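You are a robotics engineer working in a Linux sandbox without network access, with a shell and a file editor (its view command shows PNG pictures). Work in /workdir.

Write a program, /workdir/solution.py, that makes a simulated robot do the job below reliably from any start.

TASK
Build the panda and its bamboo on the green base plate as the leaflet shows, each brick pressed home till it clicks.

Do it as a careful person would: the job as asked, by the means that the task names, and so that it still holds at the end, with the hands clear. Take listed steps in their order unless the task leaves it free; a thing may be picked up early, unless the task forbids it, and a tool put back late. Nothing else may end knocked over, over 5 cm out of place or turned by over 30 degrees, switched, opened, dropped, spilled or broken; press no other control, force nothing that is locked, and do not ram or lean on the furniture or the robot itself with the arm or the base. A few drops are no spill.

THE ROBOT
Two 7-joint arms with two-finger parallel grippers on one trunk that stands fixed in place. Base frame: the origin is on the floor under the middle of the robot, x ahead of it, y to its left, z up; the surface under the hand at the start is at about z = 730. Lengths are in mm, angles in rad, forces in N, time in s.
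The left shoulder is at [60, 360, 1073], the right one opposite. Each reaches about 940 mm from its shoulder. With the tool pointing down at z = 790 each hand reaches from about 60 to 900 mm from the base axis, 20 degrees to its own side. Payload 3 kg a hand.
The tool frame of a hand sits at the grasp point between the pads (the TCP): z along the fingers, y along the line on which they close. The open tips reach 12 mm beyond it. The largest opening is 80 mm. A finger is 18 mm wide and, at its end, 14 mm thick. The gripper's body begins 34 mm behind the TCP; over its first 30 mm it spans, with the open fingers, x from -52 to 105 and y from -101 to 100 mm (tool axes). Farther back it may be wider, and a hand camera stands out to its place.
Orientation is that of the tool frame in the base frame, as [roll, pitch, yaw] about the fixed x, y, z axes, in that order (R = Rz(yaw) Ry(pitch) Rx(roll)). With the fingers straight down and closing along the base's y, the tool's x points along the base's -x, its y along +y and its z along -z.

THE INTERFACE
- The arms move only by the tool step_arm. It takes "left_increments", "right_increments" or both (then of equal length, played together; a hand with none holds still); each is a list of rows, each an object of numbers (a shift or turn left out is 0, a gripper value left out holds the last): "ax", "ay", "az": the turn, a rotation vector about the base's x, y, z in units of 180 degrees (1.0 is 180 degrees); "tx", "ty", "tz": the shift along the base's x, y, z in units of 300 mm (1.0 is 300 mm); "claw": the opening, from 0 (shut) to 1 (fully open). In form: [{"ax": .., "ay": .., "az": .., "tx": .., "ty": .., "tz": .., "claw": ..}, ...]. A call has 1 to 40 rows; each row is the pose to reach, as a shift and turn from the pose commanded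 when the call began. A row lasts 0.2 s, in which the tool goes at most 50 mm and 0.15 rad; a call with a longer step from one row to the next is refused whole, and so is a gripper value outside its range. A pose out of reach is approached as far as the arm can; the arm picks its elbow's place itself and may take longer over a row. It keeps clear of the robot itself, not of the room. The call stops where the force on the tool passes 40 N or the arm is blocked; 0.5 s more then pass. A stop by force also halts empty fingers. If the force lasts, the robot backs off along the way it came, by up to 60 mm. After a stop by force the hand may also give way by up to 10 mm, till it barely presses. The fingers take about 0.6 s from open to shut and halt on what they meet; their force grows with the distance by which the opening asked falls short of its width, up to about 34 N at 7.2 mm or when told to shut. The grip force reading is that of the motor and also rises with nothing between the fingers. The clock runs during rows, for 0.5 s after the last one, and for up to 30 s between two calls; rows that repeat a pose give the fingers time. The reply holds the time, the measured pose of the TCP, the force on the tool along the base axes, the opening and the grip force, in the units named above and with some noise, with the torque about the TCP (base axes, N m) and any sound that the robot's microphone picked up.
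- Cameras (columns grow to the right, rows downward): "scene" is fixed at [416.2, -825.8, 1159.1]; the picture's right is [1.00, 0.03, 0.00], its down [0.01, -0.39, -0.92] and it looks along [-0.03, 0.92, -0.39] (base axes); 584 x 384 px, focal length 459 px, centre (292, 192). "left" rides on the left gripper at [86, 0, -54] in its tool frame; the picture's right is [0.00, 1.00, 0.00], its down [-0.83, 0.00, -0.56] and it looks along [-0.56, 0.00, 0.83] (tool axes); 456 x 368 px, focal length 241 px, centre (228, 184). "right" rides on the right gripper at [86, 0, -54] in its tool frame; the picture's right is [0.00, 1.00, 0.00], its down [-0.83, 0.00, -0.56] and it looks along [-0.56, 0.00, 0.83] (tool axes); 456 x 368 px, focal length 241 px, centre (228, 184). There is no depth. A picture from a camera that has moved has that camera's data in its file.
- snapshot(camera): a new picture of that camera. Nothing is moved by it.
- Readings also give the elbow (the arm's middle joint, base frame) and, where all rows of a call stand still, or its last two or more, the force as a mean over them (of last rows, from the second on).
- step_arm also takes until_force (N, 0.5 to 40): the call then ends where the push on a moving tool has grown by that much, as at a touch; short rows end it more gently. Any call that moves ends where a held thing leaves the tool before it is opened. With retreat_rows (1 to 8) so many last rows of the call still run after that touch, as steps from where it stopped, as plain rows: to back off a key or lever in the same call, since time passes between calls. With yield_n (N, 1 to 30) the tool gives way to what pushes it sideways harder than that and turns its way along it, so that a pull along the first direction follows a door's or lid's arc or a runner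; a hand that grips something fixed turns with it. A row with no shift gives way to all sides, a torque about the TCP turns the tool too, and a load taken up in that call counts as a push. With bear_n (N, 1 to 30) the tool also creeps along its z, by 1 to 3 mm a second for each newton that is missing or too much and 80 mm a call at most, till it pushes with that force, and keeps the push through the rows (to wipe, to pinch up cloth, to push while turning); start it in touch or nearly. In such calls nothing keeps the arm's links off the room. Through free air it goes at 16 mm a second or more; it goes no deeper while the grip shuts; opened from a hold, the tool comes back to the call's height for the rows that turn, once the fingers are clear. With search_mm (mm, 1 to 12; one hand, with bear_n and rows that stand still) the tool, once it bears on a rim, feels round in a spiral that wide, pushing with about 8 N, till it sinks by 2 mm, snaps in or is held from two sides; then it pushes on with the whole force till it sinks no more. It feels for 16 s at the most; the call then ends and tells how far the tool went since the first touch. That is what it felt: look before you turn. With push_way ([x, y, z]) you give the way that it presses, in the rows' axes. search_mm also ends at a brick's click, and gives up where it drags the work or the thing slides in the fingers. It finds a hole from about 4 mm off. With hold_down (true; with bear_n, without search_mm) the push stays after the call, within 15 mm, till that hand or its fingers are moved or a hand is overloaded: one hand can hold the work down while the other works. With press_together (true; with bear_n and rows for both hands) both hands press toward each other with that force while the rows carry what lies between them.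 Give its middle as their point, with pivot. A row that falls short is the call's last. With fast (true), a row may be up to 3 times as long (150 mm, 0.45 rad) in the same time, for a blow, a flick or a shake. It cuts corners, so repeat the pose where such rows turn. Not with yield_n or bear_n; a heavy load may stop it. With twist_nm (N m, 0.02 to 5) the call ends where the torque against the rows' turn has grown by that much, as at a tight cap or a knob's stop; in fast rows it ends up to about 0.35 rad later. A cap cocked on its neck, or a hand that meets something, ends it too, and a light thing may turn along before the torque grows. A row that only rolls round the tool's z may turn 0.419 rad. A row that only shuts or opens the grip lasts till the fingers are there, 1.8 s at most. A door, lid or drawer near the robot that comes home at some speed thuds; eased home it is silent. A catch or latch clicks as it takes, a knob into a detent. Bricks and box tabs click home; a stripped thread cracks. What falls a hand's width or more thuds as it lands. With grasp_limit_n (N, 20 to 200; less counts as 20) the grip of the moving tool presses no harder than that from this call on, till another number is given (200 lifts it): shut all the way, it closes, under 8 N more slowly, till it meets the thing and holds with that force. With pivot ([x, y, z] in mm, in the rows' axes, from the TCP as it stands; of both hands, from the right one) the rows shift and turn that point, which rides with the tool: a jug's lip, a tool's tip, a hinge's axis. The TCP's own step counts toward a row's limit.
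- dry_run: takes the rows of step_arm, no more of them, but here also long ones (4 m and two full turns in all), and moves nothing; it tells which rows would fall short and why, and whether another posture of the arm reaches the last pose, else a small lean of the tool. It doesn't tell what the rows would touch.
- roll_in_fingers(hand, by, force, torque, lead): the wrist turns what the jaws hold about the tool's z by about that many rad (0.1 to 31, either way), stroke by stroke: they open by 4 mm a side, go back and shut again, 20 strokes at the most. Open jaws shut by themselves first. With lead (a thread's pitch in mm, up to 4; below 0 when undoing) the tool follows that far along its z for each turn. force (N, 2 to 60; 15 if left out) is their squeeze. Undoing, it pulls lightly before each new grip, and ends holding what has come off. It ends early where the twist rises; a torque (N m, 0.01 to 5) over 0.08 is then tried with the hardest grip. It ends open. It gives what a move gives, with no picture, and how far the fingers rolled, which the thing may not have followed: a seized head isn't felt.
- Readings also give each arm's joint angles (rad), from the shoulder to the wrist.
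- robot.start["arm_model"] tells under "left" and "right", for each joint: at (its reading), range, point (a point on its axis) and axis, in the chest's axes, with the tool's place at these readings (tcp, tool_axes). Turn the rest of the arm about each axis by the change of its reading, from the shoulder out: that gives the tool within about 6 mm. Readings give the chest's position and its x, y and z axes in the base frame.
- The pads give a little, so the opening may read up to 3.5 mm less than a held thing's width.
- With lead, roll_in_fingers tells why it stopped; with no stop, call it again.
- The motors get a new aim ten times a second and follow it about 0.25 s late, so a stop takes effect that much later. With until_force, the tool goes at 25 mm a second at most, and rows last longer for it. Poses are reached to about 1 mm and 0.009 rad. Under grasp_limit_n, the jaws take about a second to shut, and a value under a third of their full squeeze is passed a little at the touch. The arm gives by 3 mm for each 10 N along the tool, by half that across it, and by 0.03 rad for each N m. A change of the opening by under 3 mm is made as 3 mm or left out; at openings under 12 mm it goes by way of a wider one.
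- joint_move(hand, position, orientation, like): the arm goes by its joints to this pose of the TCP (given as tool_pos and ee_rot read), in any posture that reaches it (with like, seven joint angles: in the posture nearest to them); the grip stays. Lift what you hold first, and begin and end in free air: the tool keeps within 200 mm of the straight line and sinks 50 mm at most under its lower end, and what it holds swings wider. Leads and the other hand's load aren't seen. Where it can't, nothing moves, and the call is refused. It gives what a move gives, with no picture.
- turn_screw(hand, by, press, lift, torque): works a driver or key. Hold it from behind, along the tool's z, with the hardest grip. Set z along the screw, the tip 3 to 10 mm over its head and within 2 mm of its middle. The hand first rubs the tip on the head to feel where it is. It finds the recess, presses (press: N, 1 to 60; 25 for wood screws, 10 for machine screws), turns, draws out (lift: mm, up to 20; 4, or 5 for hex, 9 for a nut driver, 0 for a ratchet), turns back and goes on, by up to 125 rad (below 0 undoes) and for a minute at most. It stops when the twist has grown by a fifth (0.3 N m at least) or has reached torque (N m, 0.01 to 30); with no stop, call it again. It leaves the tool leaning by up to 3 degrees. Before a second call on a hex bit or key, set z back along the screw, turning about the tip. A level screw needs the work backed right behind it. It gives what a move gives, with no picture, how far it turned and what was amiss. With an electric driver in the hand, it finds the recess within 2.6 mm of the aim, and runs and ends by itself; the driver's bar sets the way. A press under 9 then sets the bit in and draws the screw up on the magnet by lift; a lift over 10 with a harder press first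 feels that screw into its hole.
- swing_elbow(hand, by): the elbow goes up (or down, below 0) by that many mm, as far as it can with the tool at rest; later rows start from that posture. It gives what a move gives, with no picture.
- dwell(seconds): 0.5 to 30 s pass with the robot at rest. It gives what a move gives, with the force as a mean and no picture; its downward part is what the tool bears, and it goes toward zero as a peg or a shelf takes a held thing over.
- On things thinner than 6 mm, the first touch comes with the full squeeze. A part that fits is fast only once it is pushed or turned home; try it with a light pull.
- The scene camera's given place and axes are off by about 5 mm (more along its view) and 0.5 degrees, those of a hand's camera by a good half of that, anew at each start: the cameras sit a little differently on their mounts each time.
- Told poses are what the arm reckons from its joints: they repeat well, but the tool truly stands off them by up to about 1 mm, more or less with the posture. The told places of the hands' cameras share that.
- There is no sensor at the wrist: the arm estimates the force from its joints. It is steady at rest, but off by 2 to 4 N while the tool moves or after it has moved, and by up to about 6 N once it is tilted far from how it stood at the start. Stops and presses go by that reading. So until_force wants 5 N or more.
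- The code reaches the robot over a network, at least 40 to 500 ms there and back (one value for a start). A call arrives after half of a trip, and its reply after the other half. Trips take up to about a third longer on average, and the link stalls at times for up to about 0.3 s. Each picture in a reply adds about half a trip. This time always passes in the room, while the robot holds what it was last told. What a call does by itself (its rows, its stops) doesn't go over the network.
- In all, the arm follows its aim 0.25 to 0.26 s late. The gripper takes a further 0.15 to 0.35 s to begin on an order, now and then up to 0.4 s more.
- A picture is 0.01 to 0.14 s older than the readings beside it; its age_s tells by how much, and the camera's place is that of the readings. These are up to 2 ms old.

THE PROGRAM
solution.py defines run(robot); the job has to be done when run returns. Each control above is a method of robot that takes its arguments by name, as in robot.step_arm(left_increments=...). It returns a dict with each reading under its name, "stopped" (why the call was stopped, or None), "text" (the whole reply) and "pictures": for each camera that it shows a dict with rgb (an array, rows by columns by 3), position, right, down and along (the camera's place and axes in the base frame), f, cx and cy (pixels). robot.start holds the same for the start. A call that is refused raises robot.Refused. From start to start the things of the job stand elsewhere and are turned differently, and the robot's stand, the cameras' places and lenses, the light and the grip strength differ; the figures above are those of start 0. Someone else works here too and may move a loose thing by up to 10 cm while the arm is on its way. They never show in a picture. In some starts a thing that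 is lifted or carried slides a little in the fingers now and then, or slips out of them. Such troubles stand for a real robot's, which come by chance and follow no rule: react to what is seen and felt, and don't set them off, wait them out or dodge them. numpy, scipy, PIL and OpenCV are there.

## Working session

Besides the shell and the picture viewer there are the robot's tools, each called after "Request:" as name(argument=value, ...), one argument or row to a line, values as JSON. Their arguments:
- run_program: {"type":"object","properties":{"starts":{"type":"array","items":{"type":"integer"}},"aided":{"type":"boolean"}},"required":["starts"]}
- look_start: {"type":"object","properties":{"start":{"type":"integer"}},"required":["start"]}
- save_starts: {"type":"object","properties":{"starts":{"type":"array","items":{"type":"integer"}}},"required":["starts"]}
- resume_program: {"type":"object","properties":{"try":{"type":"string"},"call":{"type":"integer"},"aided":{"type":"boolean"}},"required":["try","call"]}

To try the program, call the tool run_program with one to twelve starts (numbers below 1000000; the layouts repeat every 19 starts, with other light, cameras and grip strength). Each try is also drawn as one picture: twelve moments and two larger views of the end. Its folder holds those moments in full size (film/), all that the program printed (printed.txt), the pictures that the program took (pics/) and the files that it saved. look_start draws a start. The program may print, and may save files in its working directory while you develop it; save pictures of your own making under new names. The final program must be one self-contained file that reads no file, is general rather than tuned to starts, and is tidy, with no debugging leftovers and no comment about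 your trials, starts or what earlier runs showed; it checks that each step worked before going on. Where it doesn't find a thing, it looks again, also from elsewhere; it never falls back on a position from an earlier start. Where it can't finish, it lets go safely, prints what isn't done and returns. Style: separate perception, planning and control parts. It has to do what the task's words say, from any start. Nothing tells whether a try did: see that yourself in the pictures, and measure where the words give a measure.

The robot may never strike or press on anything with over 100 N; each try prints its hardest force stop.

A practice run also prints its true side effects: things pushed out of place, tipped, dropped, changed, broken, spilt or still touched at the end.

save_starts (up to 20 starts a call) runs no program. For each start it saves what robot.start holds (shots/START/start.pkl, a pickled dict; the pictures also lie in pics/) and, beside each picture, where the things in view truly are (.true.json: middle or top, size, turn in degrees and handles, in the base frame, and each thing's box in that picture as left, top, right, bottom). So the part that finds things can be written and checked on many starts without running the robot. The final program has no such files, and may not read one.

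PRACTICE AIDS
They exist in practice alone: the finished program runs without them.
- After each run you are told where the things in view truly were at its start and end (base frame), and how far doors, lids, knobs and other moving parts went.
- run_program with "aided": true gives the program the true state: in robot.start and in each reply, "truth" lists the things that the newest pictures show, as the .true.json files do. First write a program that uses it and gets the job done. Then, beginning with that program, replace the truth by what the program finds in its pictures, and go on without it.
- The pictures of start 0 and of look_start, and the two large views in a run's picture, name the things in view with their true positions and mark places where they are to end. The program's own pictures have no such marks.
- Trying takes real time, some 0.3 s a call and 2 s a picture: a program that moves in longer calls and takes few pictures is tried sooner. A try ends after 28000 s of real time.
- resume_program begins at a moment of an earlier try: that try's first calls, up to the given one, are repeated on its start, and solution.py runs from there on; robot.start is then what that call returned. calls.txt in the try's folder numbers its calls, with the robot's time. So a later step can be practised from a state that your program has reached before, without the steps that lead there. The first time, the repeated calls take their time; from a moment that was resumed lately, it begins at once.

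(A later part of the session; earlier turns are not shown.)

```bash
cd /workdir && cat src/h_path.py src/i_grips.py
```

```text
# ======================================================================================
# Planning: the hand's shape, the room round it, and paths
# ======================================================================================

FULL_OPENING = 80.0
TIP_REACH = 12.0            # of the fingertips beyond the TCP
FINGER_WIDTH = 18.0
FINGER_THICKNESS = 14.0
WRIST_DISTANCE = 210.0      # from the TCP back to the wrist's joints
POINTING_DOWN = np.diag([-1.0, 1.0, -1.0])
ROW_SHIFT, ROW_TURN = 46.0, 0.142


HAND_BODY = np.concatenate([
    box_surface((-32, -101, -107), (32, 101, -34), 12),     # the gripper
    box_surface((-54, -45, -93), (-32, 45, -52), 12),       # its connector box
    box_surface((32, -24, -110), (110, 24, -36), 12),       # the camera on its bracket
    box_surface((-50, -50, -300), (50, 50, -107), 20),      # the wrist
])


@lru_cache(maxsize=None)
def finger_points(narrow, wide):
    """The space that the fingers sweep between two openings, in the tool frame."""
    finger = np.r_[box_surface((-FINGER_WIDTH / 2, narrow / 2, -9), (FINGER_WIDTH / 2, wide / 2 + FINGER_THICKNESS, TIP_REACH), 4),
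                   box_surface((-10, narrow / 2 + 4, -34), (10, wide / 2 + 26, -12), 8)]
    return np.r_[finger, finger * (1, -1, 1)]


def finger_hulls(opening):
    """Corners of the pads and of the shanks above them, in the tool frame."""
    hulls = []
    for side in (np.array([1, 1, 1]), np.array([1, -1, 1])):
        inner = opening / 2
        hulls.append(side * box_corners((-9, inner, -9), (9, inner + FINGER_THICKNESS, TIP_REACH)))
        hulls.append(side * np.r_[box_corners((-9, inner + 6, -9), (9, inner + 16, -6)),
                                  box_corners((-11, inner, -45), (11, inner + 28, -32))])
    return hulls


def hand_rotation(yaw, lean=0.0, roll=0.0):
    """Fingers down, the camera behind them as seen along yaw; a lean tips the wrist away from the camera's side."""
    return turn((0, 0, yaw)) @ turn((0, lean, 0)) @ turn((roll, 0, 0)) @ POINTING_DOWN


def as_standing(brick):
    """A stand-in for a brick that lies anyhow: a plain box that stands on its lowest face, and its pose."""
    kind, placed, size = brick.kind, brick.pose, full_size(brick.kind)
    up = np.abs(placed[2, :3]).argmax()
    if up == 2 and placed[2, 2] > 0:
        return kind, placed
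    along, across = sorted({0, 1, 2} - {up}, key=lambda axis: -size[axis])
    x, z = placed[:3, along], placed[:3, up] * np.sign(placed[2, up])
    box = kind._replace(length=size[along] / PITCH, width=size[across] / PITCH, height=size[up])
    return box, pose(apply(placed, (0, 0, size[2] / 2)) - z * size[up] / 2, np.stack([x, np.cross(z, x), z], 1))


class Room:
    """What a hand has to stay above: the table with its things, the loose bricks and the build."""

    def __init__(self, scene, without=None):
        self.table = scene.table
        self.cruising_level = scene.level + BRICK_HEIGHT + STUD_HEIGHT + 3    # clears bricks that aren't known of
        self.boxes = []
        for block in build_blocks(scene.seats):
            placed, half = scene.plate @ pose((block.x, block.y, 0)), np.array([block.columns, block.rows]) * PITCH / 2
            top = scene.level + block.z + block.height
            self.boxes += [(placed, half - PLAY, top), (placed, half - PITCH / 2 + STUD_RADIUS, top + STUD_HEIGHT)]
        for brick in scene.loose:
            if brick is not without:
                corners = brick.corners()
                placed = flat_pose(*corners.mean(0), yaw_of(as_standing(brick)[1]))
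                half = np.abs(apply(inverse(placed), corners)[:, :2]).max(0)
                self.boxes.append((placed, half + 3, corners[:, 2].max() + 1))

    def floor(self, points, margin):
        """For each point the level of the table, or of the highest brick that comes within the margin of it sideways."""
        floor = self.table.ground(points, margin + 1.5)
        middle = points[:, :2].mean(0)
        radius = np.linalg.norm(points[:, :2] - middle, axis=1).max() + 2 * abs(margin)
        for placed, half, top in self.boxes:
            if np.linalg.norm(placed[:2, 3] - middle) < radius + np.linalg.norm(half):
                over = (np.abs((points[:, :2] - placed[:2, 3]) @ placed[:2, :2]) < half + margin).all(1)
                floor[over] = np.maximum(floor[over], top)
        return floor

    def headroom(self, points, margin):
        """By how much the lowest of the points clears all that comes within the margin of it sideways."""
        return float((points[:, 2] - np.maximum(self.floor(points, margin), self.table.tops(points, margin + 4))).min())

    def could_lie(self, kind, placed):
        """Whether a brick at this pose rests on something without being sunk into it."""
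        points = apply(placed, brick_surface(kind))
        return ((points[:, 2] - self.table.ground(points, -4)).min() > -2.5
                and (points[:, 2] - self.floor(points, -6)).min() > -6 and (points[:, 2] - self.floor(points, 3)).min() < 2.5)

    def admits(self, tool, narrow, wide):
        """Whether the hand can come straight down to this pose and work its fingers there."""
        return (self.headroom(apply(tool, finger_points(narrow, wide)), 0.8) > 0.3
                and self.headroom(apply(tool, HAND_BODY), 4) > 4)


def unwound(arm, tool):
    """A pose as position, tilt and yaw; the yaw is counted as the wrist has to turn, round its middle position."""
    _, _, z, w = Rotation.from_matrix(tool[:3, :3] @ POINTING_DOWN).as_quat()
    middle = easy_yaw(arm, tool[:3, 3])
    yaw = middle + wrapped(2 * np.arctan2(z, w) - middle)
    return np.r_[tool[:3, 3], turn_vector(turn((0, 0, -yaw)) @ tool[:3, :3] @ POINTING_DOWN), yaw]


def wound(state):
    return pose(state[:3], turn((0, 0, state[6])) @ turn(state[3:6]) @ POINTING_DOWN)


def easy_yaw(arm, position):
    x, y = position[:2] - arm.shoulder[:2]
    return np.arctan2(y, x) - arm.sign * np.pi / 4


def strain(arm, tool):
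    """A rough cost of a pose for the arm: 0 where it is at ease, infinite where it can't be reached."""
    wrist = apply(tool, (0, 0, -WRIST_DISTANCE)) - arm.shoulder
    near, far = np.linalg.norm(wrist[:2]), np.linalg.norm(wrist)
    twist = abs(unwound(arm, tool)[6] - easy_yaw(arm, tool[:3, 3]))
    tipped_back = tool[:2, 2] @ unit(wrist[:2])         # this brings the forearm down to the table
    if near < 235 or far > 880 or twist > 2.95 or tipped_back > 0.58:
        return np.inf
    return max(0, 290 - near) / 25 + max(0, far - 790) / 25 + max(0, twist - 2.2) * 3


def efforts(states):
    """How many rows each stretch between the states takes."""
    change = np.diff(states, axis=0)
    return np.maximum(np.linalg.norm(change[:, :3], axis=1) / ROW_SHIFT,
                      (np.linalg.norm(change[:, 3:6], axis=1) + np.abs(change[:, 6])) / ROW_TURN)


def rows_along(states):
    """Poses for the rows along a line of states, with a gentle start and end."""
    done = np.r_[0, np.cumsum(efforts(states) + 1e-9)]
    count = int(np.ceil(done[-1]))
    shares = np.arange(1, count + 1) / count if count < 2 else np.r_[np.arange(0.5, count) / count, 1]
    return [wound(state) for state in np.stack([np.interp(shares * done[-1], done, column) for column in states.T], 1)]


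def plan_route(arm, room, start, goal, load):
    """Rows that go up from start, across low over all that is in the way, and down to goal."""
    ends = np.array([unwound(arm, start), unwound(arm, goal)])
    states = np.linspace(*ends, int(efforts(ends)[0] * 2.5) + 2)
    outward = states[:, :2] - arm.shoulder[:2]
    radii = np.linalg.norm(outward, axis=1)
    least = np.linspace(*np.minimum(radii[[0, -1]], 330), len(states))
    states[:, :2] += outward * np.maximum(least / radii - 1, 0)[:, None]
    if room is None:
        needed = np.full(len(states), ends[:, 2].max())
    else:
        shape = np.r_[HAND_BODY, load]
        shapes = [apply(wound(state), shape) for state in states]
        needed = states[:, 2] + [max(9 - room.headroom(points, 12), room.cruising_level - points[:, 2].min()) for points in shapes]
    way = np.r_[0, np.cumsum(np.linalg.norm(np.diff(states[:, :2], axis=0), axis=1) + 100 * np.abs(np.diff(states[:, 6])))]
    apart = np.abs(way[:, None] - way)
    floor = (needed - np.maximum(apart - 35, 0)).max(1)
    states[:, 2] = np.maximum.reduce([floor, np.full(len(states), ends[:, 2].min()),
                                      ends[0, 2] - apart[0], ends[1, 2] - apart[-1]])
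    legs = [np.array([ends[0], states[0]]), states, np.array([states[-1], ends[1]])]
    return [row for leg in legs if efforts(leg).sum() > 0.01 for row in rows_along(leg)] or [goal]
# ======================================================================================
# Planning: grips
# ======================================================================================

PICK_GAP = 5.5              # between each open finger and the brick to be picked
RELEASE_GAP = 4.0
UP = np.array([0.0, 0.0, 1.0])
HANDY_PLACE = np.array([470.0, 0.0])
CHANGE_OF_ARM = 0.3         # costs are in units of about 8 s

# tool: the hand's pose in the brick's frame; width: of the brick between the fingers.
Grip = namedtuple("Grip", "tool width cost")
# A brick is taken with the hand at pick, its fingers open this far. It goes to its seat with the hand at place,
# or else is put down so that the direction up (in its own frame) points up.
Move = namedtuple("Move", "arm brick pick width opening place up", defaults=[None, UP])


def tip_height(kind):
    """Of the fingertips over a held brick's underside: clear of the studs round a brick, low on a thin plate."""
    return 1.4 if kind.height < BRICK_HEIGHT else max(7.5, kind.height - 20)


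def make_grip(kind, quarter, lean=0.0, offset=0.0, roll=0.0, skew=0.0):
    """A grip with the camera on one of the brick's four sides, or None where the brick is too wide that way."""
    length, width = 2 * half_size(kind)[::-1 if quarter % 2 else 1]
    if width + 2 * PICK_GAP > FULL_OPENING or abs(offset) > length / 2 - 3.5:
        return None
    yaw = quarter * np.pi / 2
    rotation = hand_rotation(yaw + skew, lean, roll)
    pad_depth = (kind.height - tip_height(kind)) / 2
    height = tip_height(kind) + pad_depth * np.cos(lean) + FINGER_WIDTH / 2 * abs(np.sin(lean))
    pad = np.array([offset * np.cos(yaw), offset * np.sin(yaw), height])
    cost = 3 * abs(lean) + 6 * abs(roll) + 4 * abs(skew) + abs(offset) / 10 + width / 100
    return Grip(pose(pad - rotation[:, 2] * (TIP_REACH - pad_depth), rotation), width, cost)


def seat_grips(scene, seat):
    """The grips with which a brick can be pressed onto its seat. The camera should see much of the build."""
    room, target = Room(scene), scene.plate @ seat_pose(seat)
    leans = (0,) if is_thin(seat.kind) else (0, -12, -16, 15)
    grips = []
    for quarter, lean, offset in product(range(4), np.radians(leans), (0, 4.5, -4.5)):
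        grip = make_grip(seat.kind, quarter, lean, offset)
        if grip and room.admits(target @ grip.tool, grip.width, grip.width + 2 * RELEASE_GAP):
            camera_side = (seat_pose(seat) @ grip.tool)[:2, 0]
            grips.append(grip._replace(cost=grip.cost + max(0, camera_side @ seat_pose(seat)[:2, 3]) / 200))
    return grips


def turned_alike(kind):
    """The turns after which a brick of this kind looks the same."""
    return [flat_pose(0, 0, 0, yaw) for yaw in np.arange(0, 2 * np.pi - 0.1, symmetry(kind))]


@lru_cache(maxsize=None)
def seat_poses(seat):
    return [seat_pose(seat) @ alike for alike in turned_alike(seat.kind)]


def seat_ways(scene, seat, arm):
    """The seat's poses on the plate in which this hand could seat the brick as it holds it, the best first."""
    room, width, options = Room(scene), round(arm.opening + 0.8), []
    for local in seat_poses(seat):
        tool = scene.plate @ local @ inverse(arm.held)
        if strain(arm, tool) < np.inf and room.admits(raised(tool, 2), width, width + 2 * RELEASE_GAP):
            camera_side = (inverse(scene.plate) @ tool)[:2, 0]
            options.append((strain(arm, tool) + travel_cost(arm, arm.tool, tool) + max(0, camera_side @ local[:2, 3]) / 200, local))
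    return [local for _, local in sorted(options, key=lambda option: option[0])]


def best_front(scene, arms):
    """The plate has two long sides. Gives its pose with that one as the front which leaves the hands more at ease."""
    def cost(plate):
        trial, total = copy(scene), 0.0
        trial.plate, trial.loose = plate, []
        for index, seat in enumerate(LEAFLET):
            trial.seats = LEAFLET[:index]
            grips = seat_grips(trial, seat)
            costs = [min([8.0] + [grip.cost + strain(arm, plate @ seat_pose(seat) @ grip.tool) for grip in grips]) for arm in arms]
            total += 5 * min(costs) + min(max(costs), 2)
        return total
    return min((scene.plate @ alike for alike in turned_alike(BASE_PLATE)), key=cost)


def unlike(moves):
    """The moves that ask for another posture than those before them."""
    earlier = []
    for move in moves:
        if not any(move.arm is other.arm and all(a is None or np.linalg.norm(difference(a, b)[3:]) < 0.19 for a, b in
                                                 ((move.pick, other.pick), (move.place, other.place))) for other in earlier):
            earlier.append(move)
            yield move


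def travel_cost(arm, first, last):
    return efforts(np.array([unwound(arm, first), unwound(arm, last)]))[0] / 40


def direct_moves(scene, seat, brick, arms):
    """Ways to take a brick so that the same hand can seat it, the best first."""
    if is_aslant(brick.pose):
        return
    options = []
    target = scene.plate @ seat_pose(seat)
    for grip, arm, alike in product(seat_grips(scene, seat), arms, turned_alike(seat.kind)):
        pick, place = brick.pose @ alike @ grip.tool, target @ grip.tool
        cost = grip.cost + strain(arm, pick) + strain(arm, place)
        if cost < np.inf:
            cost += travel_cost(arm, arm.tool, pick) + travel_cost(arm, pick, place) + CHANGE_OF_ARM * arm.parked
            options.append((cost, Move(arm, brick, pick, grip.width, grip.width + 2 * PICK_GAP, place)))
    room = Room(scene, without=brick)
    for _, move in sorted(options, key=lambda option: option[0]):
        if room.admits(move.pick, move.width, move.opening):
            yield move


def loose_moves(scene, brick, arms):
    """Ways to take a brick at all, the best first: also leaning, off its middle or askew."""
    (box, standing), options = as_standing(brick), []
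    thin = is_thin(box)
    upright = flat_pose(*standing[:3, 3], yaw_of(standing))
    tilt = difference(standing, upright)
    frames = [(1 - share, nudged(upright, share * tilt)) for share in ((1, 0.6, 0.2) if is_aslant(standing) else (1,))]
    leans = np.radians((0, 12, -12, 24) if thin else (0, 12, -12, 24, 34))
    offsets = (0, 6, -6) if box.length <= 2 else (0, 12, -12, 24, -24)
    twists = np.radians([(0, 0), (10, 0), (-10, 0), (0, 20), (0, -20)])
    for quarter, lean, offset, (roll, skew) in product(range(4), leans, offsets, twists):
        grip = make_grip(box, quarter, lean, offset, roll, skew)
        if grip is None:
            continue
        opening = grip.width + 2 * PICK_GAP + round(FINGER_WIDTH * abs(np.sin(skew)) + 12 * abs(np.sin(roll)))
        for (misfit, frame), arm in product(frames, arms):
            pick = frame @ grip.tool
            cost = grip.cost + 0.5 * misfit + strain(arm, pick) + 0.5 * abs(pick[:3, 1] @ brick.pose[:3, 2])
            if cost < np.inf and opening <= FULL_OPENING:
                cost += travel_cost(arm, arm.tool, pick) + CHANGE_OF_ARM * arm.parked
                options.append((cost, Move(arm, brick, pick, grip.width, opening, up=standing[:3, 2] @ brick.pose[:3, :3])))
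    room, queue = Room(scene, without=brick), []
    for order, (cost, move) in enumerate(sorted(options, key=lambda option: option[0])):
        while queue and queue[0][0] <= cost:
            yield heappop(queue)[2]
        lift = max(0, 0.9 - room.headroom(apply(move.pick, finger_points(move.width, move.opening)), 0.8))
        move = move._replace(pick=raised(move.pick, lift))
        tips = apply(inverse(standing) @ move.pick, [(0, side * move.width / 2, TIP_REACH) for side in (1, -1)])
        bite = box.height - tips[:, 2].max()
        if bite > (2.0 if thin else 5.0) and room.admits(move.pick, move.width, move.opening):
            heappush(queue, (cost + max(0, (5 if thin else 10) - bite) * 0.5, order, move))
    while queue:
        yield heappop(queue)[2]


def rolls_needed(kind, up):
    """How many quarter turns right a brick with this direction up. To roll it off a long side, the fingers span its length."""
    axis = np.abs(up).argmax()
    if axis == 2:
        return 0 if up[2] > 0 else 2
    return 2 if axis == 1 and make_grip(kind, 1) is None else 1


def rolling_moves(scene, brick, arms):
    """Ways to take a tumbled brick with the hand leaning far, so that it can be put down on a better face."""
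    box, standing = as_standing(brick)
    if is_aslant(standing) and tilt_of(standing) > 0.15:
        return
    options, now = [], rolls_needed(brick.kind, brick.pose[2, :3])
    for quarter, lean, arm in product(range(4), np.radians((52, 47, 41)), arms):
        way = turn((0, 0, quarter * np.pi / 2))[:, 0]
        up = standing[:3, :3] @ way @ brick.pose[:3, :3]
        length = abs(way[:2] @ half_size(box)) * 2
        grip = make_grip(box, quarter, lean, max(0, length / 2 - 11))
        if grip and rolls_needed(brick.kind, up) < now:
            pick = standing @ grip.tool
            cost = strain(arm, pick) - 3 * lean + length / 50 + travel_cost(arm, arm.tool, pick) + CHANGE_OF_ARM * arm.parked
            if is_thin(brick.kind):
                up = unit(up + 0.7 * UP)        # a plate doesn't stay on its edge: it has to fall the right way
            if cost < np.inf:
                options.append((cost, Move(arm, brick, pick, grip.width, grip.width + 2 * PICK_GAP, up=up)))
    room, body = Room(scene, without=brick), Room(scene)
    for _, move in sorted(options, key=lambda option: option[0]):
        lift = max(0, 0.9 - room.headroom(apply(move.pick, finger_points(move.width, move.opening)), 0.8))
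        move = move._replace(pick=raised(move.pick, lift))
        if lift < 3 and room.admits(move.pick, move.width, move.opening) and body.headroom(apply(move.pick, HAND_BODY), 0) > 0:
            yield move


def laying(kind, held, width, up):
    """The hand's pose, over a spot at the origin, for letting go of a held brick with this direction up.

    Where the hand can't lean that far, the brick is let go a little aslant or from above; then the second result is false.
    """
    swing, options = swing_between(POINTING_DOWN @ held[:3, :3] @ up, UP), []
    brick, fingers = apply(held, brick_surface(kind)), finger_points(width, width + 2 * RELEASE_GAP)
    for slant in np.arange(0, min(0.39, np.linalg.norm(swing)) + 1e-6, 0.03):
        rotation = turn(swing * (1 - slant / max(np.linalg.norm(swing), 1e-9))) @ POINTING_DOWN
        lowest = (brick @ rotation[2]).min()
        fall = max(0, lowest - (HAND_BODY @ rotation[2]).min() + 5, lowest - (fingers @ rotation[2]).min() - 1)
        middle = rotation @ middle_of(kind, held)
        options.append((slant + fall / 25, pose((-middle[0], -middle[1], fall - lowest), rotation)))
    cost, tool = min(options, key=lambda option: option[0])
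    return tool, cost < 0.1


def free_spots(scene, kind, near):
    """Places on the mat with room for a brick and the fingers round it: near this place, and handy for both arms."""
    table, room = scene.table, Room(scene)
    size = np.linalg.norm(full_size(kind)[:2]) / 2
    places = table.places[::6, ::6].reshape(-1, 2)
    places = places[(table.within_mat(places) > size + 20) & (np.linalg.norm(places - near[:2], axis=1) > 25)]
    costs = np.linalg.norm(places - HANDY_PLACE, axis=1) + 0.6 * np.linalg.norm(places - near[:2], axis=1)
    points = np.c_[places, np.full(len(places), scene.level)][costs.argsort()]
    gaps = sum(room.floor(points, size + spare) < scene.level + 1 for spare in (18, 32))
    return [*points[gaps == 2][:40], *points[gaps == 1][:20]]


def put_downs(scene, seat, arm, over_spot, arms):
    """Poses in which a hand can put its brick down: first those from which the next move with it will be easy."""
    room, fallback = Room(scene), []
    width, here = round(arm.opening), yaw_of(arm.tool) - yaw_of(over_spot)
    for spot in free_spots(scene, arm.kind, arm.tool[:3, 3]):
        options = []
        for change in (0, 0.5, -0.5, 1.0, -1.0, 1.6, -1.6, 2.3, -2.3):
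            tool = flat_pose(*spot, here + change) @ over_spot
            if strain(arm, tool) < 1 and room.admits(raised(tool, 2), width, width + 2 * RELEASE_GAP):
                fallback.append(tool)
                laid = LooseBrick([Sighting(arm.kind, tool @ arm.held, 1.0)])
                if rolls_needed(arm.kind, laid.pose[2, :3]):
                    after = next(rolling_moves(scene, laid, arms), None)
                elif arm.kind == seat.kind:
                    laid.pose = flat_pose(*spot, yaw_of(laid.pose))
                    after = next(direct_moves(scene, seat, laid, arms), None)
                else:
                    after = Move(arm, laid, tool, width, width)
                if after:
                    options.append((strain(arm, tool) + strain(after.arm, after.pick) + abs(change) / 4, tool))
                    if options[-1][0] < 0.5:
                        break
        if options:
            yield min(options, key=lambda option: option[0])[1]
    yield from fallback


def in_the_way(scene, seat):
    """A loose brick that lies so close beside the base plate that it may keep the fingers from a seat on it."""
    target = scene.plate @ seat_pose(seat)
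    for brick in scene.loose if seat.layer == 0 else ():
        points = apply(inverse(target) @ brick.pose, brick_surface(brick.kind))
        if (np.abs(points[:, :2]) < half_size(seat.kind) + FINGER_THICKNESS + RELEASE_GAP + 8).all(1).any():
            return brick
    return None


def neighbour_side(scene, seat):
    """The way from the bricks that stand flush with the seat, in the base frame, and how high they rise over it."""
    block, away, rise = seat_block(seat), np.zeros(3), 0.0
    for other in map(seat_block, scene.seats):
        apart = np.array([block.x - other.x, block.y - other.y])
        gaps = np.abs(apart) - np.array([block.columns + other.columns, block.rows + other.rows]) * PITCH / 2
        if other.z + other.height > block.z + 1 and gaps.max() < 1:
            away[:2] += np.sign(apart) * (gaps > -1)
            rise = max(rise, other.z + other.height + STUD_HEIGHT - block.z)
    return scene.plate[:3, :3] @ np.clip(away, -1, 1), rise


def studs_under(scene, seat):
    """How many studs go into the brick on this seat."""
    block = seat_block(seat)
    studs = edge_model(build_blocks(scene.seats)).studs - (block.x, block.y, block.z)
    return int((np.abs(studs) < (block.columns * PITCH / 2, block.rows * PITCH / 2, 1)).all(1).sum())


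def squared_in_fingers(kind, held):
    """A brick's pose in the tool frame once the pads have centred it and turned its sides to them."""
    across = held[:3, np.abs(held[1, :3]).argmax()]
    swing = swing_between(across, (0, np.sign(across[1]), 0))
    return pose(middle_of(kind, held) * (1, 0, 1), turn(swing) @ held[:3, :3]) @ pose((0, 0, -kind.height / 2))
```

```bash
cd /workdir && cat src/m_arm.py src/n_scout.py
```

```text
# ======================================================================================
# Control: one arm with its camera
# ======================================================================================

ARM_STIFFNESS = 2.3         # N for each mm that the aim lies under the hand
OUTWARD_STRAY = 0.15        # mm for each of those mm
SMALLEST_STEPS = np.array([1, 1, 1, 0.009, 0.009, 0.009])


class Setback(Exception):
    """A step didn't work; the job can go on after a new look."""


class Arm:
    """Moves one hand to absolute poses and takes its pictures."""

    def __init__(self, robot, side, sounds):
        self.robot, self.side, self.sounds = robot, side, sounds
        self.sign = 1 if side == "left" else -1
        self.shoulder = np.array(robot.start["arm_model"][side]["point"][0]) + robot.start["chest position"]
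        self.read(robot.start)
        self.aim = self.tool                # the pose commanded last
        told = robot.start["pictures"][side]
        axes = Rotation.from_matrix(np.stack([told["right"], told["down"], told["along"]], 1)).as_matrix()
        self.mount = inverse(self.tool) @ pose(told["position"], axes)
        self.tint = None                    # of the mat, in this camera
        self.kind = self.held = None        # the brick in the fingers, and its pose in the tool frame
        self.parked = False
        self.was_stopped = False            # by something that wasn't expected in its way

    def read(self, reply):
        def reading(name):
            return np.array(reply[f"{self.side}_{name}"], float)
        self.tool = pose(reading("tool_pos"), Rotation.from_euler("xyz", reading("ee_rot")).as_matrix())
        self.force = reading("wrist_force")
        self.opening = float(reading("gripper_width"))
        self.stopped = bool(reply.get("stopped"))
        self.listen(reply)
        if "left the tool" in str(reply.get("stopped")):
            self.kind = self.held = None
            self.aim = self.tool
            raise Setback("the brick slipped out of the fingers")

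    def listen(self, reply):
        self.sounds.update({name: str(reply.get("heard")).count(name) for name in ("click", "pop")})

    def rows(self, poses, opening=None):
        steps = [difference(target, self.aim) / ([300.0] * 3 + [np.pi] * 3) for target in poses]
        claw = {} if opening is None else {"claw": float(np.clip(opening / FULL_OPENING, 0, 1))}
        return {f"{self.side}_increments": [dict(zip(("tx", "ty", "tz", "ax", "ay", "az"), map(float, step)), **claw)
                                            for step in steps]}

    def play(self, poses, opening=None, **options):
        """One call through these poses. Tells whether it ran to its end."""
        self.read(self.robot.step_arm(**self.rows(poses, opening), **options))
        self.aim = self.tool if self.stopped else poses[-1]
        self.parked = False
        return not self.stopped

    def follow(self, path, opening=None):
        """Goes through the poses in free air."""
        while path:
            count = next((i for i, p in enumerate(path[:40]) if np.linalg.norm(difference(p, self.aim)[3:]) > 2.8), 40)
            if not self.play(path[:count], opening):
                self.was_stopped = True
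                raise Setback(f"the {self.side} hand was stopped on its way")
            path = path[count:]
        miss = difference(self.tool, self.aim)
        if np.linalg.norm(miss[:3]) > 2.5 or np.linalg.norm(miss[3:]) > 0.02:
            self.aim = self.tool
        if np.linalg.norm(miss[:3]) > 5 or np.linalg.norm(miss[3:]) > 0.05:
            raise Setback(f"the {self.side} hand fell short of its aim")

    def line_to(self, *targets):
        states = np.array([unwound(self, tool) for tool in (self.aim, *targets)])
        return [row for index in range(len(targets)) for row in rows_along(states[index:index + 2])]

    def route_to(self, goal, room):
        load = finger_points(0, FULL_OPENING)
        if self.kind:
            load = np.r_[load, apply(self.held, brick_surface(self.kind))]
        return plan_route(self, room, self.aim, goal, load)

    def reaches(self, *goals):
        """Whether the arm can go to these poses in turn, each time coming from above."""
        path, last = [], self.aim
        for goal in goals:
            ends = np.array([unwound(self, last), unwound(self, raised(goal, 50))])
            states = np.linspace(*ends, int(abs(ends[1, 6] - ends[0, 6]) / 0.8) + 3)[1:]
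            outward = states[:-1, :2] - self.shoulder[:2]
            states[:-1, :2] += outward * np.maximum(330 / np.linalg.norm(outward, axis=1, keepdims=True) - 1, 0)
            path += [*map(wound, states), goal]
            last = goal
        try:
            return "fall short" not in self.robot.dry_run(**self.rows(path))["text"]
        except self.robot.Refused:
            return False

    def feel_along(self, targets, step, force, opening=None):
        """Goes through the poses in steps of so many mm. Tells whether it met something on the way."""
        path = []
        for start, target in zip([self.aim, *targets], targets):
            change = difference(target, start)
            count = int(max(np.linalg.norm(change[:3]) / step, np.linalg.norm(change[3:]) / 0.06)) + 1
            path += [nudged(start, change * i / count) for i in range(1, count + 1)]
        return not self.play(path, opening, until_force=force)

    def bearing(self, touch, force):
        """The aim that bears with this force, given the aim that just touches. The arm gives, and strays outward."""
        inward = np.r_[self.shoulder[:2] - touch[:2, 3], 0]
        return pose((OUTWARD_STRAY * inward / np.linalg.norm(inward) - (0, 0, 1)) * force / ARM_STIFFNESS) @ touch

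    def press(self, touch, force):
        """Pushes down till the force is reached."""
        self.feel_along([touch, self.bearing(touch, force + 10)], 1.6, force)

    def rise(self, height):
        self.follow(self.line_to(raised(self.aim, height)))

    def height_over(self, home):
        return (self.tool @ self.held - home)[2, 3]

    def trim_steps(self, target):
        """The change of aim that takes the hand from where it is to the target, in the arm's own smallest steps."""
        steps = difference(target, self.tool) / SMALLEST_STEPS
        return np.trunc(steps + 0.38 * np.sign(steps)) * SMALLEST_STEPS

    def set_fingers(self, opening):
        self.play([self.aim], opening)

    def look(self):
        reply = self.robot.snapshot(camera=self.side)
        self.listen(reply)
        view = View(reply["pictures"][self.side], self.tool, self.mount)
        for hull in finger_hulls(self.opening):
            view.hidden |= view.outline(apply(self.tool, hull), grow=3)
        return view

    def hidden_with_load(self, view):
        if self.kind is None:
            return view.hidden
        return view.hidden | view.outline(apply(self.tool @ self.held, loose_model(self.kind).corners()), grow=3)

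    def camera_over(self, point, distance, yaw, lean=0.0):
        """The hand's pose in which its camera looks at the point from that far."""
        rotation = hand_rotation(yaw, lean)
        return pose(point - rotation @ apply(self.mount, (0, 0, distance)), rotation)
# ======================================================================================
# Control: moving about and looking
# ======================================================================================

SURVEY_HEIGHT = 1030.0
SURVEY_LEAN = np.radians(20)


class Scout:
    """Moves one hand at a time over the table, and keeps the scene up to date."""

    def __init__(self, robot):
        self.robot, self.scene = robot, Scene()
        self.sounds = Counter()
        self.arms = [Arm(robot, side, self.sounds) for side in ("right", "left")]

    def room(self):
        return Room(self.scene) if self.scene.table else None

    def go(self, arm, goal, opening=None):
        self.make_way_for(arm)
        arm.follow(arm.route_to(goal, self.room()), opening)

    def park(self, arm):
        if not arm.parked:
            arm.follow(arm.route_to(pose((380, arm.sign * 500, SURVEY_HEIGHT), hand_rotation(0)), self.room()))
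            arm.parked = True

    def make_way_for(self, arm):
        for other in self.arms:
            if other is not arm:
                self.park(other)

    def can_reach(self, arm, *goals):
        self.make_way_for(arm)
        return arm.reaches(*goals)

    def can_look_from(self, arm, tool):
        return strain(arm, tool) < np.inf and self.room().admits(raised(tool, -25), 0, FULL_OPENING) and self.can_reach(arm, tool)

    # ---- Getting to know the scene -----------------------------------------------------

    def survey(self, arm, shift=0.0):
        """Views of this arm's half of the table, with their colour maps."""
        views = []
        for x, y in ((390, 400), (660, 400), (660, 130), (390, 130)):
            self.go(arm, pose((x + shift, arm.sign * (y + shift), SURVEY_HEIGHT), hand_rotation(0, SURVEY_LEAN)), FULL_OPENING)
            views.append(arm.look())
        arm.tint = arm.tint or mat_tint(views)
        return [(view, colour_maps(view, arm.tint)) for view in views]

    def explore(self):
        """Surveys the table and calibrates both cameras; begins anew if the base plate isn't seen or doesn't stay put."""
        scene, uncalibrated = self.scene, list(self.arms)
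        for shift in (0, -30, 40, 0):
            looks = {arm: self.survey(arm, shift) for arm in self.arms}
            every = [look for own in looks.values() for look in own]
            if scene.find_plate(every):
                scene.table = TableMap(every, scene.level)
                while uncalibrated and self.calibrate(uncalibrated[-1]):
                    uncalibrated.pop()
                if not uncalibrated:
                    break
        else:
            raise Setback("the base plate couldn't be made out")
        for arm in self.arms:
            for view, _ in looks[arm]:
                view.camera = view.tool @ arm.mount
        scene.table = TableMap(every, scene.level)
        scene.take_stock(every)
        scene.table = TableMap(every, scene.level)
        scene.plate = best_front(scene, self.arms)

    def calibrate(self, arm):
        """Finds how the camera sits on the hand, from views of the base plate and a touch of its studs. Tells if it did."""
        scene, shots, level = self.scene, [], None
        easy = easy_yaw(arm, scene.plate[:3, 3]) + arm.sign * 0.4
        for twist, lean, aside in ((-1.1, 0, 45), (0, 0.3, -45), (1.1, 0, 0), (0.4, -0.2, 45), (-0.5, 0, -45), (0, 0, 0)):
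            yaw = easy + arm.sign * twist
            tool = arm.camera_over(scene.plate[:3, 3] + turn((0, 0, yaw))[:, 1] * aside, 185, yaw, lean)
            if len(shots) < 3 and self.can_look_from(arm, tool):
                self.go(arm, tool)
                view = arm.look()
                fit = locate_plate(view, scene.plate)
                if fit is None:
                    continue
                shots.append((view, fit))
                scene.set_plate(fit.pose)
                if len(shots) == 2:
                    level = self.feel_level(arm)
        if level is None or abs(level - scene.level) > 6:
            return False
        mount, plate, discord = solve_mount(shots, arm.mount, level)
        if discord > 12:
            return False
        arm.mount, scene.level = mount, level
        scene.set_plate(plate)
        return True

    def feel_level(self, arm):
        """The mat's level, from a touch of the base plate's studs; None if they weren't felt."""
        studs = PLATE_HEIGHT + STUD_HEIGHT + TIP_REACH
        for yaw in unwound(arm, arm.tool)[6] + np.array([0, -0.8, 0.8, -1.6, 1.6]):
            touch = pose(self.scene.plate[:3, 3] + (0, 0, studs), hand_rotation(yaw))
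            if self.room().headroom(apply(touch, HAND_BODY), 4) > 4 and self.can_reach(arm, touch):
                self.go(arm, raised(touch, 20), 30)
                level = arm.tool[2, 3] - studs if arm.feel_along([raised(touch, -8)], 2, 5) else None
                arm.rise(40)
                return level
        return None

    # ---- Finding things again ----------------------------------------------------------

    def look_at(self, point, distances, count):
        """Views of a point from several sides, with their colour maps, by the hand that is the nearer."""
        looks = []
        for arm in sorted(self.arms, key=lambda arm: np.linalg.norm(arm.shoulder[:2] - point[:2]) + 150 * arm.parked):
            for twist, lean in ((0.3, 0.4), (-1.2, 0.1), (1.8, 0.1), (1.0, 0.0), (-0.5, 0.0), (2.5, 0.2), (-2.0, 0.2)):
                if len(looks) == count:
                    return looks
                tools = (arm.camera_over(point, distance, easy_yaw(arm, point) + arm.sign * twist, lean) for distance in distances)
                tool = next((tool for tool in tools if self.can_look_from(arm, tool)), None)
                if tool is not None:
                    self.go(arm, tool, FULL_OPENING)
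                    view = arm.look()
                    looks.append((view, colour_maps(view, arm.tint)))
        return looks

    def find_build(self, arm):
        """Looks for the base plate anew, from higher up."""
        scene = self.scene
        for yaw, distance in product(unwound(arm, arm.tool)[6] + np.array([0, 1.2, -1.2]), (330, 420)):
            tool = arm.camera_over(scene.plate[:3, 3], distance, yaw, SURVEY_LEAN * (arm.kind is None))
            if self.can_look_from(arm, tool):
                self.go(arm, tool)
                view = arm.look()
                fit = search_build(view, scene.seats, scene.plate, arm.hidden_with_load(view))
                if fit:
                    scene.set_plate(fit.pose)
                    return
        raise Setback("the base plate isn't to be found")

    def take_in(self, looks):
        """Brings the base plate's pose and the stock up to date with these views."""
        scene = self.scene
        for view, _ in looks:
            if view.shows(view.project(apply(scene.plate, loose_model(BASE_PLATE).corners()))).all():
                fit = locate_build(view, scene.seats, scene.plate) or search_build(view, scene.seats, scene.plate)
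                if fit:
                    scene.set_plate(fit.pose)
                    break
        scene.forget_gone(looks)

    def examine(self, kind, place, on_build=False):
        """Looks closely for a missing brick of this colour at a place, and adds it to the stock. Tells if it is of the kind.

        On the build, its colour may not show it; there it is looked for all over, about upright.
        """
        scene = self.scene
        looks = self.look_at(place, (230, 290) if on_build else (165, 210, 270), 3)
        if len(looks) < 2:
            return False
        kinds = {kind} | {other for other in scene.needed() - scene.stock() if other.colour == kind.colour}
        seeds = [(seed, np.pi) for seed in scene.stray_places(looks, kind, place, 80)[:2]]
        seeds += [(seed, np.pi / 8) for seed in scene.perches(kind) if on_build]
        found = []
        for (seed, most_tilt), other in product(seeds, kinds):
            clearest = sorted(looks, key=lambda look: -colour_at(*look, other.colour, seed))
            found.append(locate_stray(clearest, other, seed, most_tilt, self.room().could_lie))
        best = max(filter(None, found), key=lambda sighting: sighting.quality, default=None)
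        if best is None or best.quality < 0.45:
            return False
        brick = LooseBrick([best], tumbled=tilt_of(best.pose) > 0.08 or best.pose[2, 3] > scene.level + 2.5)
        scene.table.clear(brick.corners())
        scene.loose.append(brick)
        return brick.kind == kind

    def hunt(self, kind, near):
        """Looks for a brick that isn't in the stock: round a place, on the build, then all over the table."""
        scene = self.scene
        near = np.r_[near[:2], scene.level]
        looks = self.look_at(near, (330, 400), 2)
        self.take_in(looks)
        if any(self.examine(kind, place) for place in scene.stray_places(looks, kind, near, 230)[:3]):
            return
        if np.linalg.norm(near - scene.plate[:3, 3]) < 200 and self.examine(kind, raised(scene.plate, 30)[:3, 3], on_build=True):
            return
        looks = [look for arm in self.arms for look in self.survey(arm)]
        self.take_in(looks)
        if not any(self.examine(kind, place) for place in scene.stray_places(looks, kind, near, 1200)[:5]):
            raise Setback(f"a {kind.name} isn't to be found")
```

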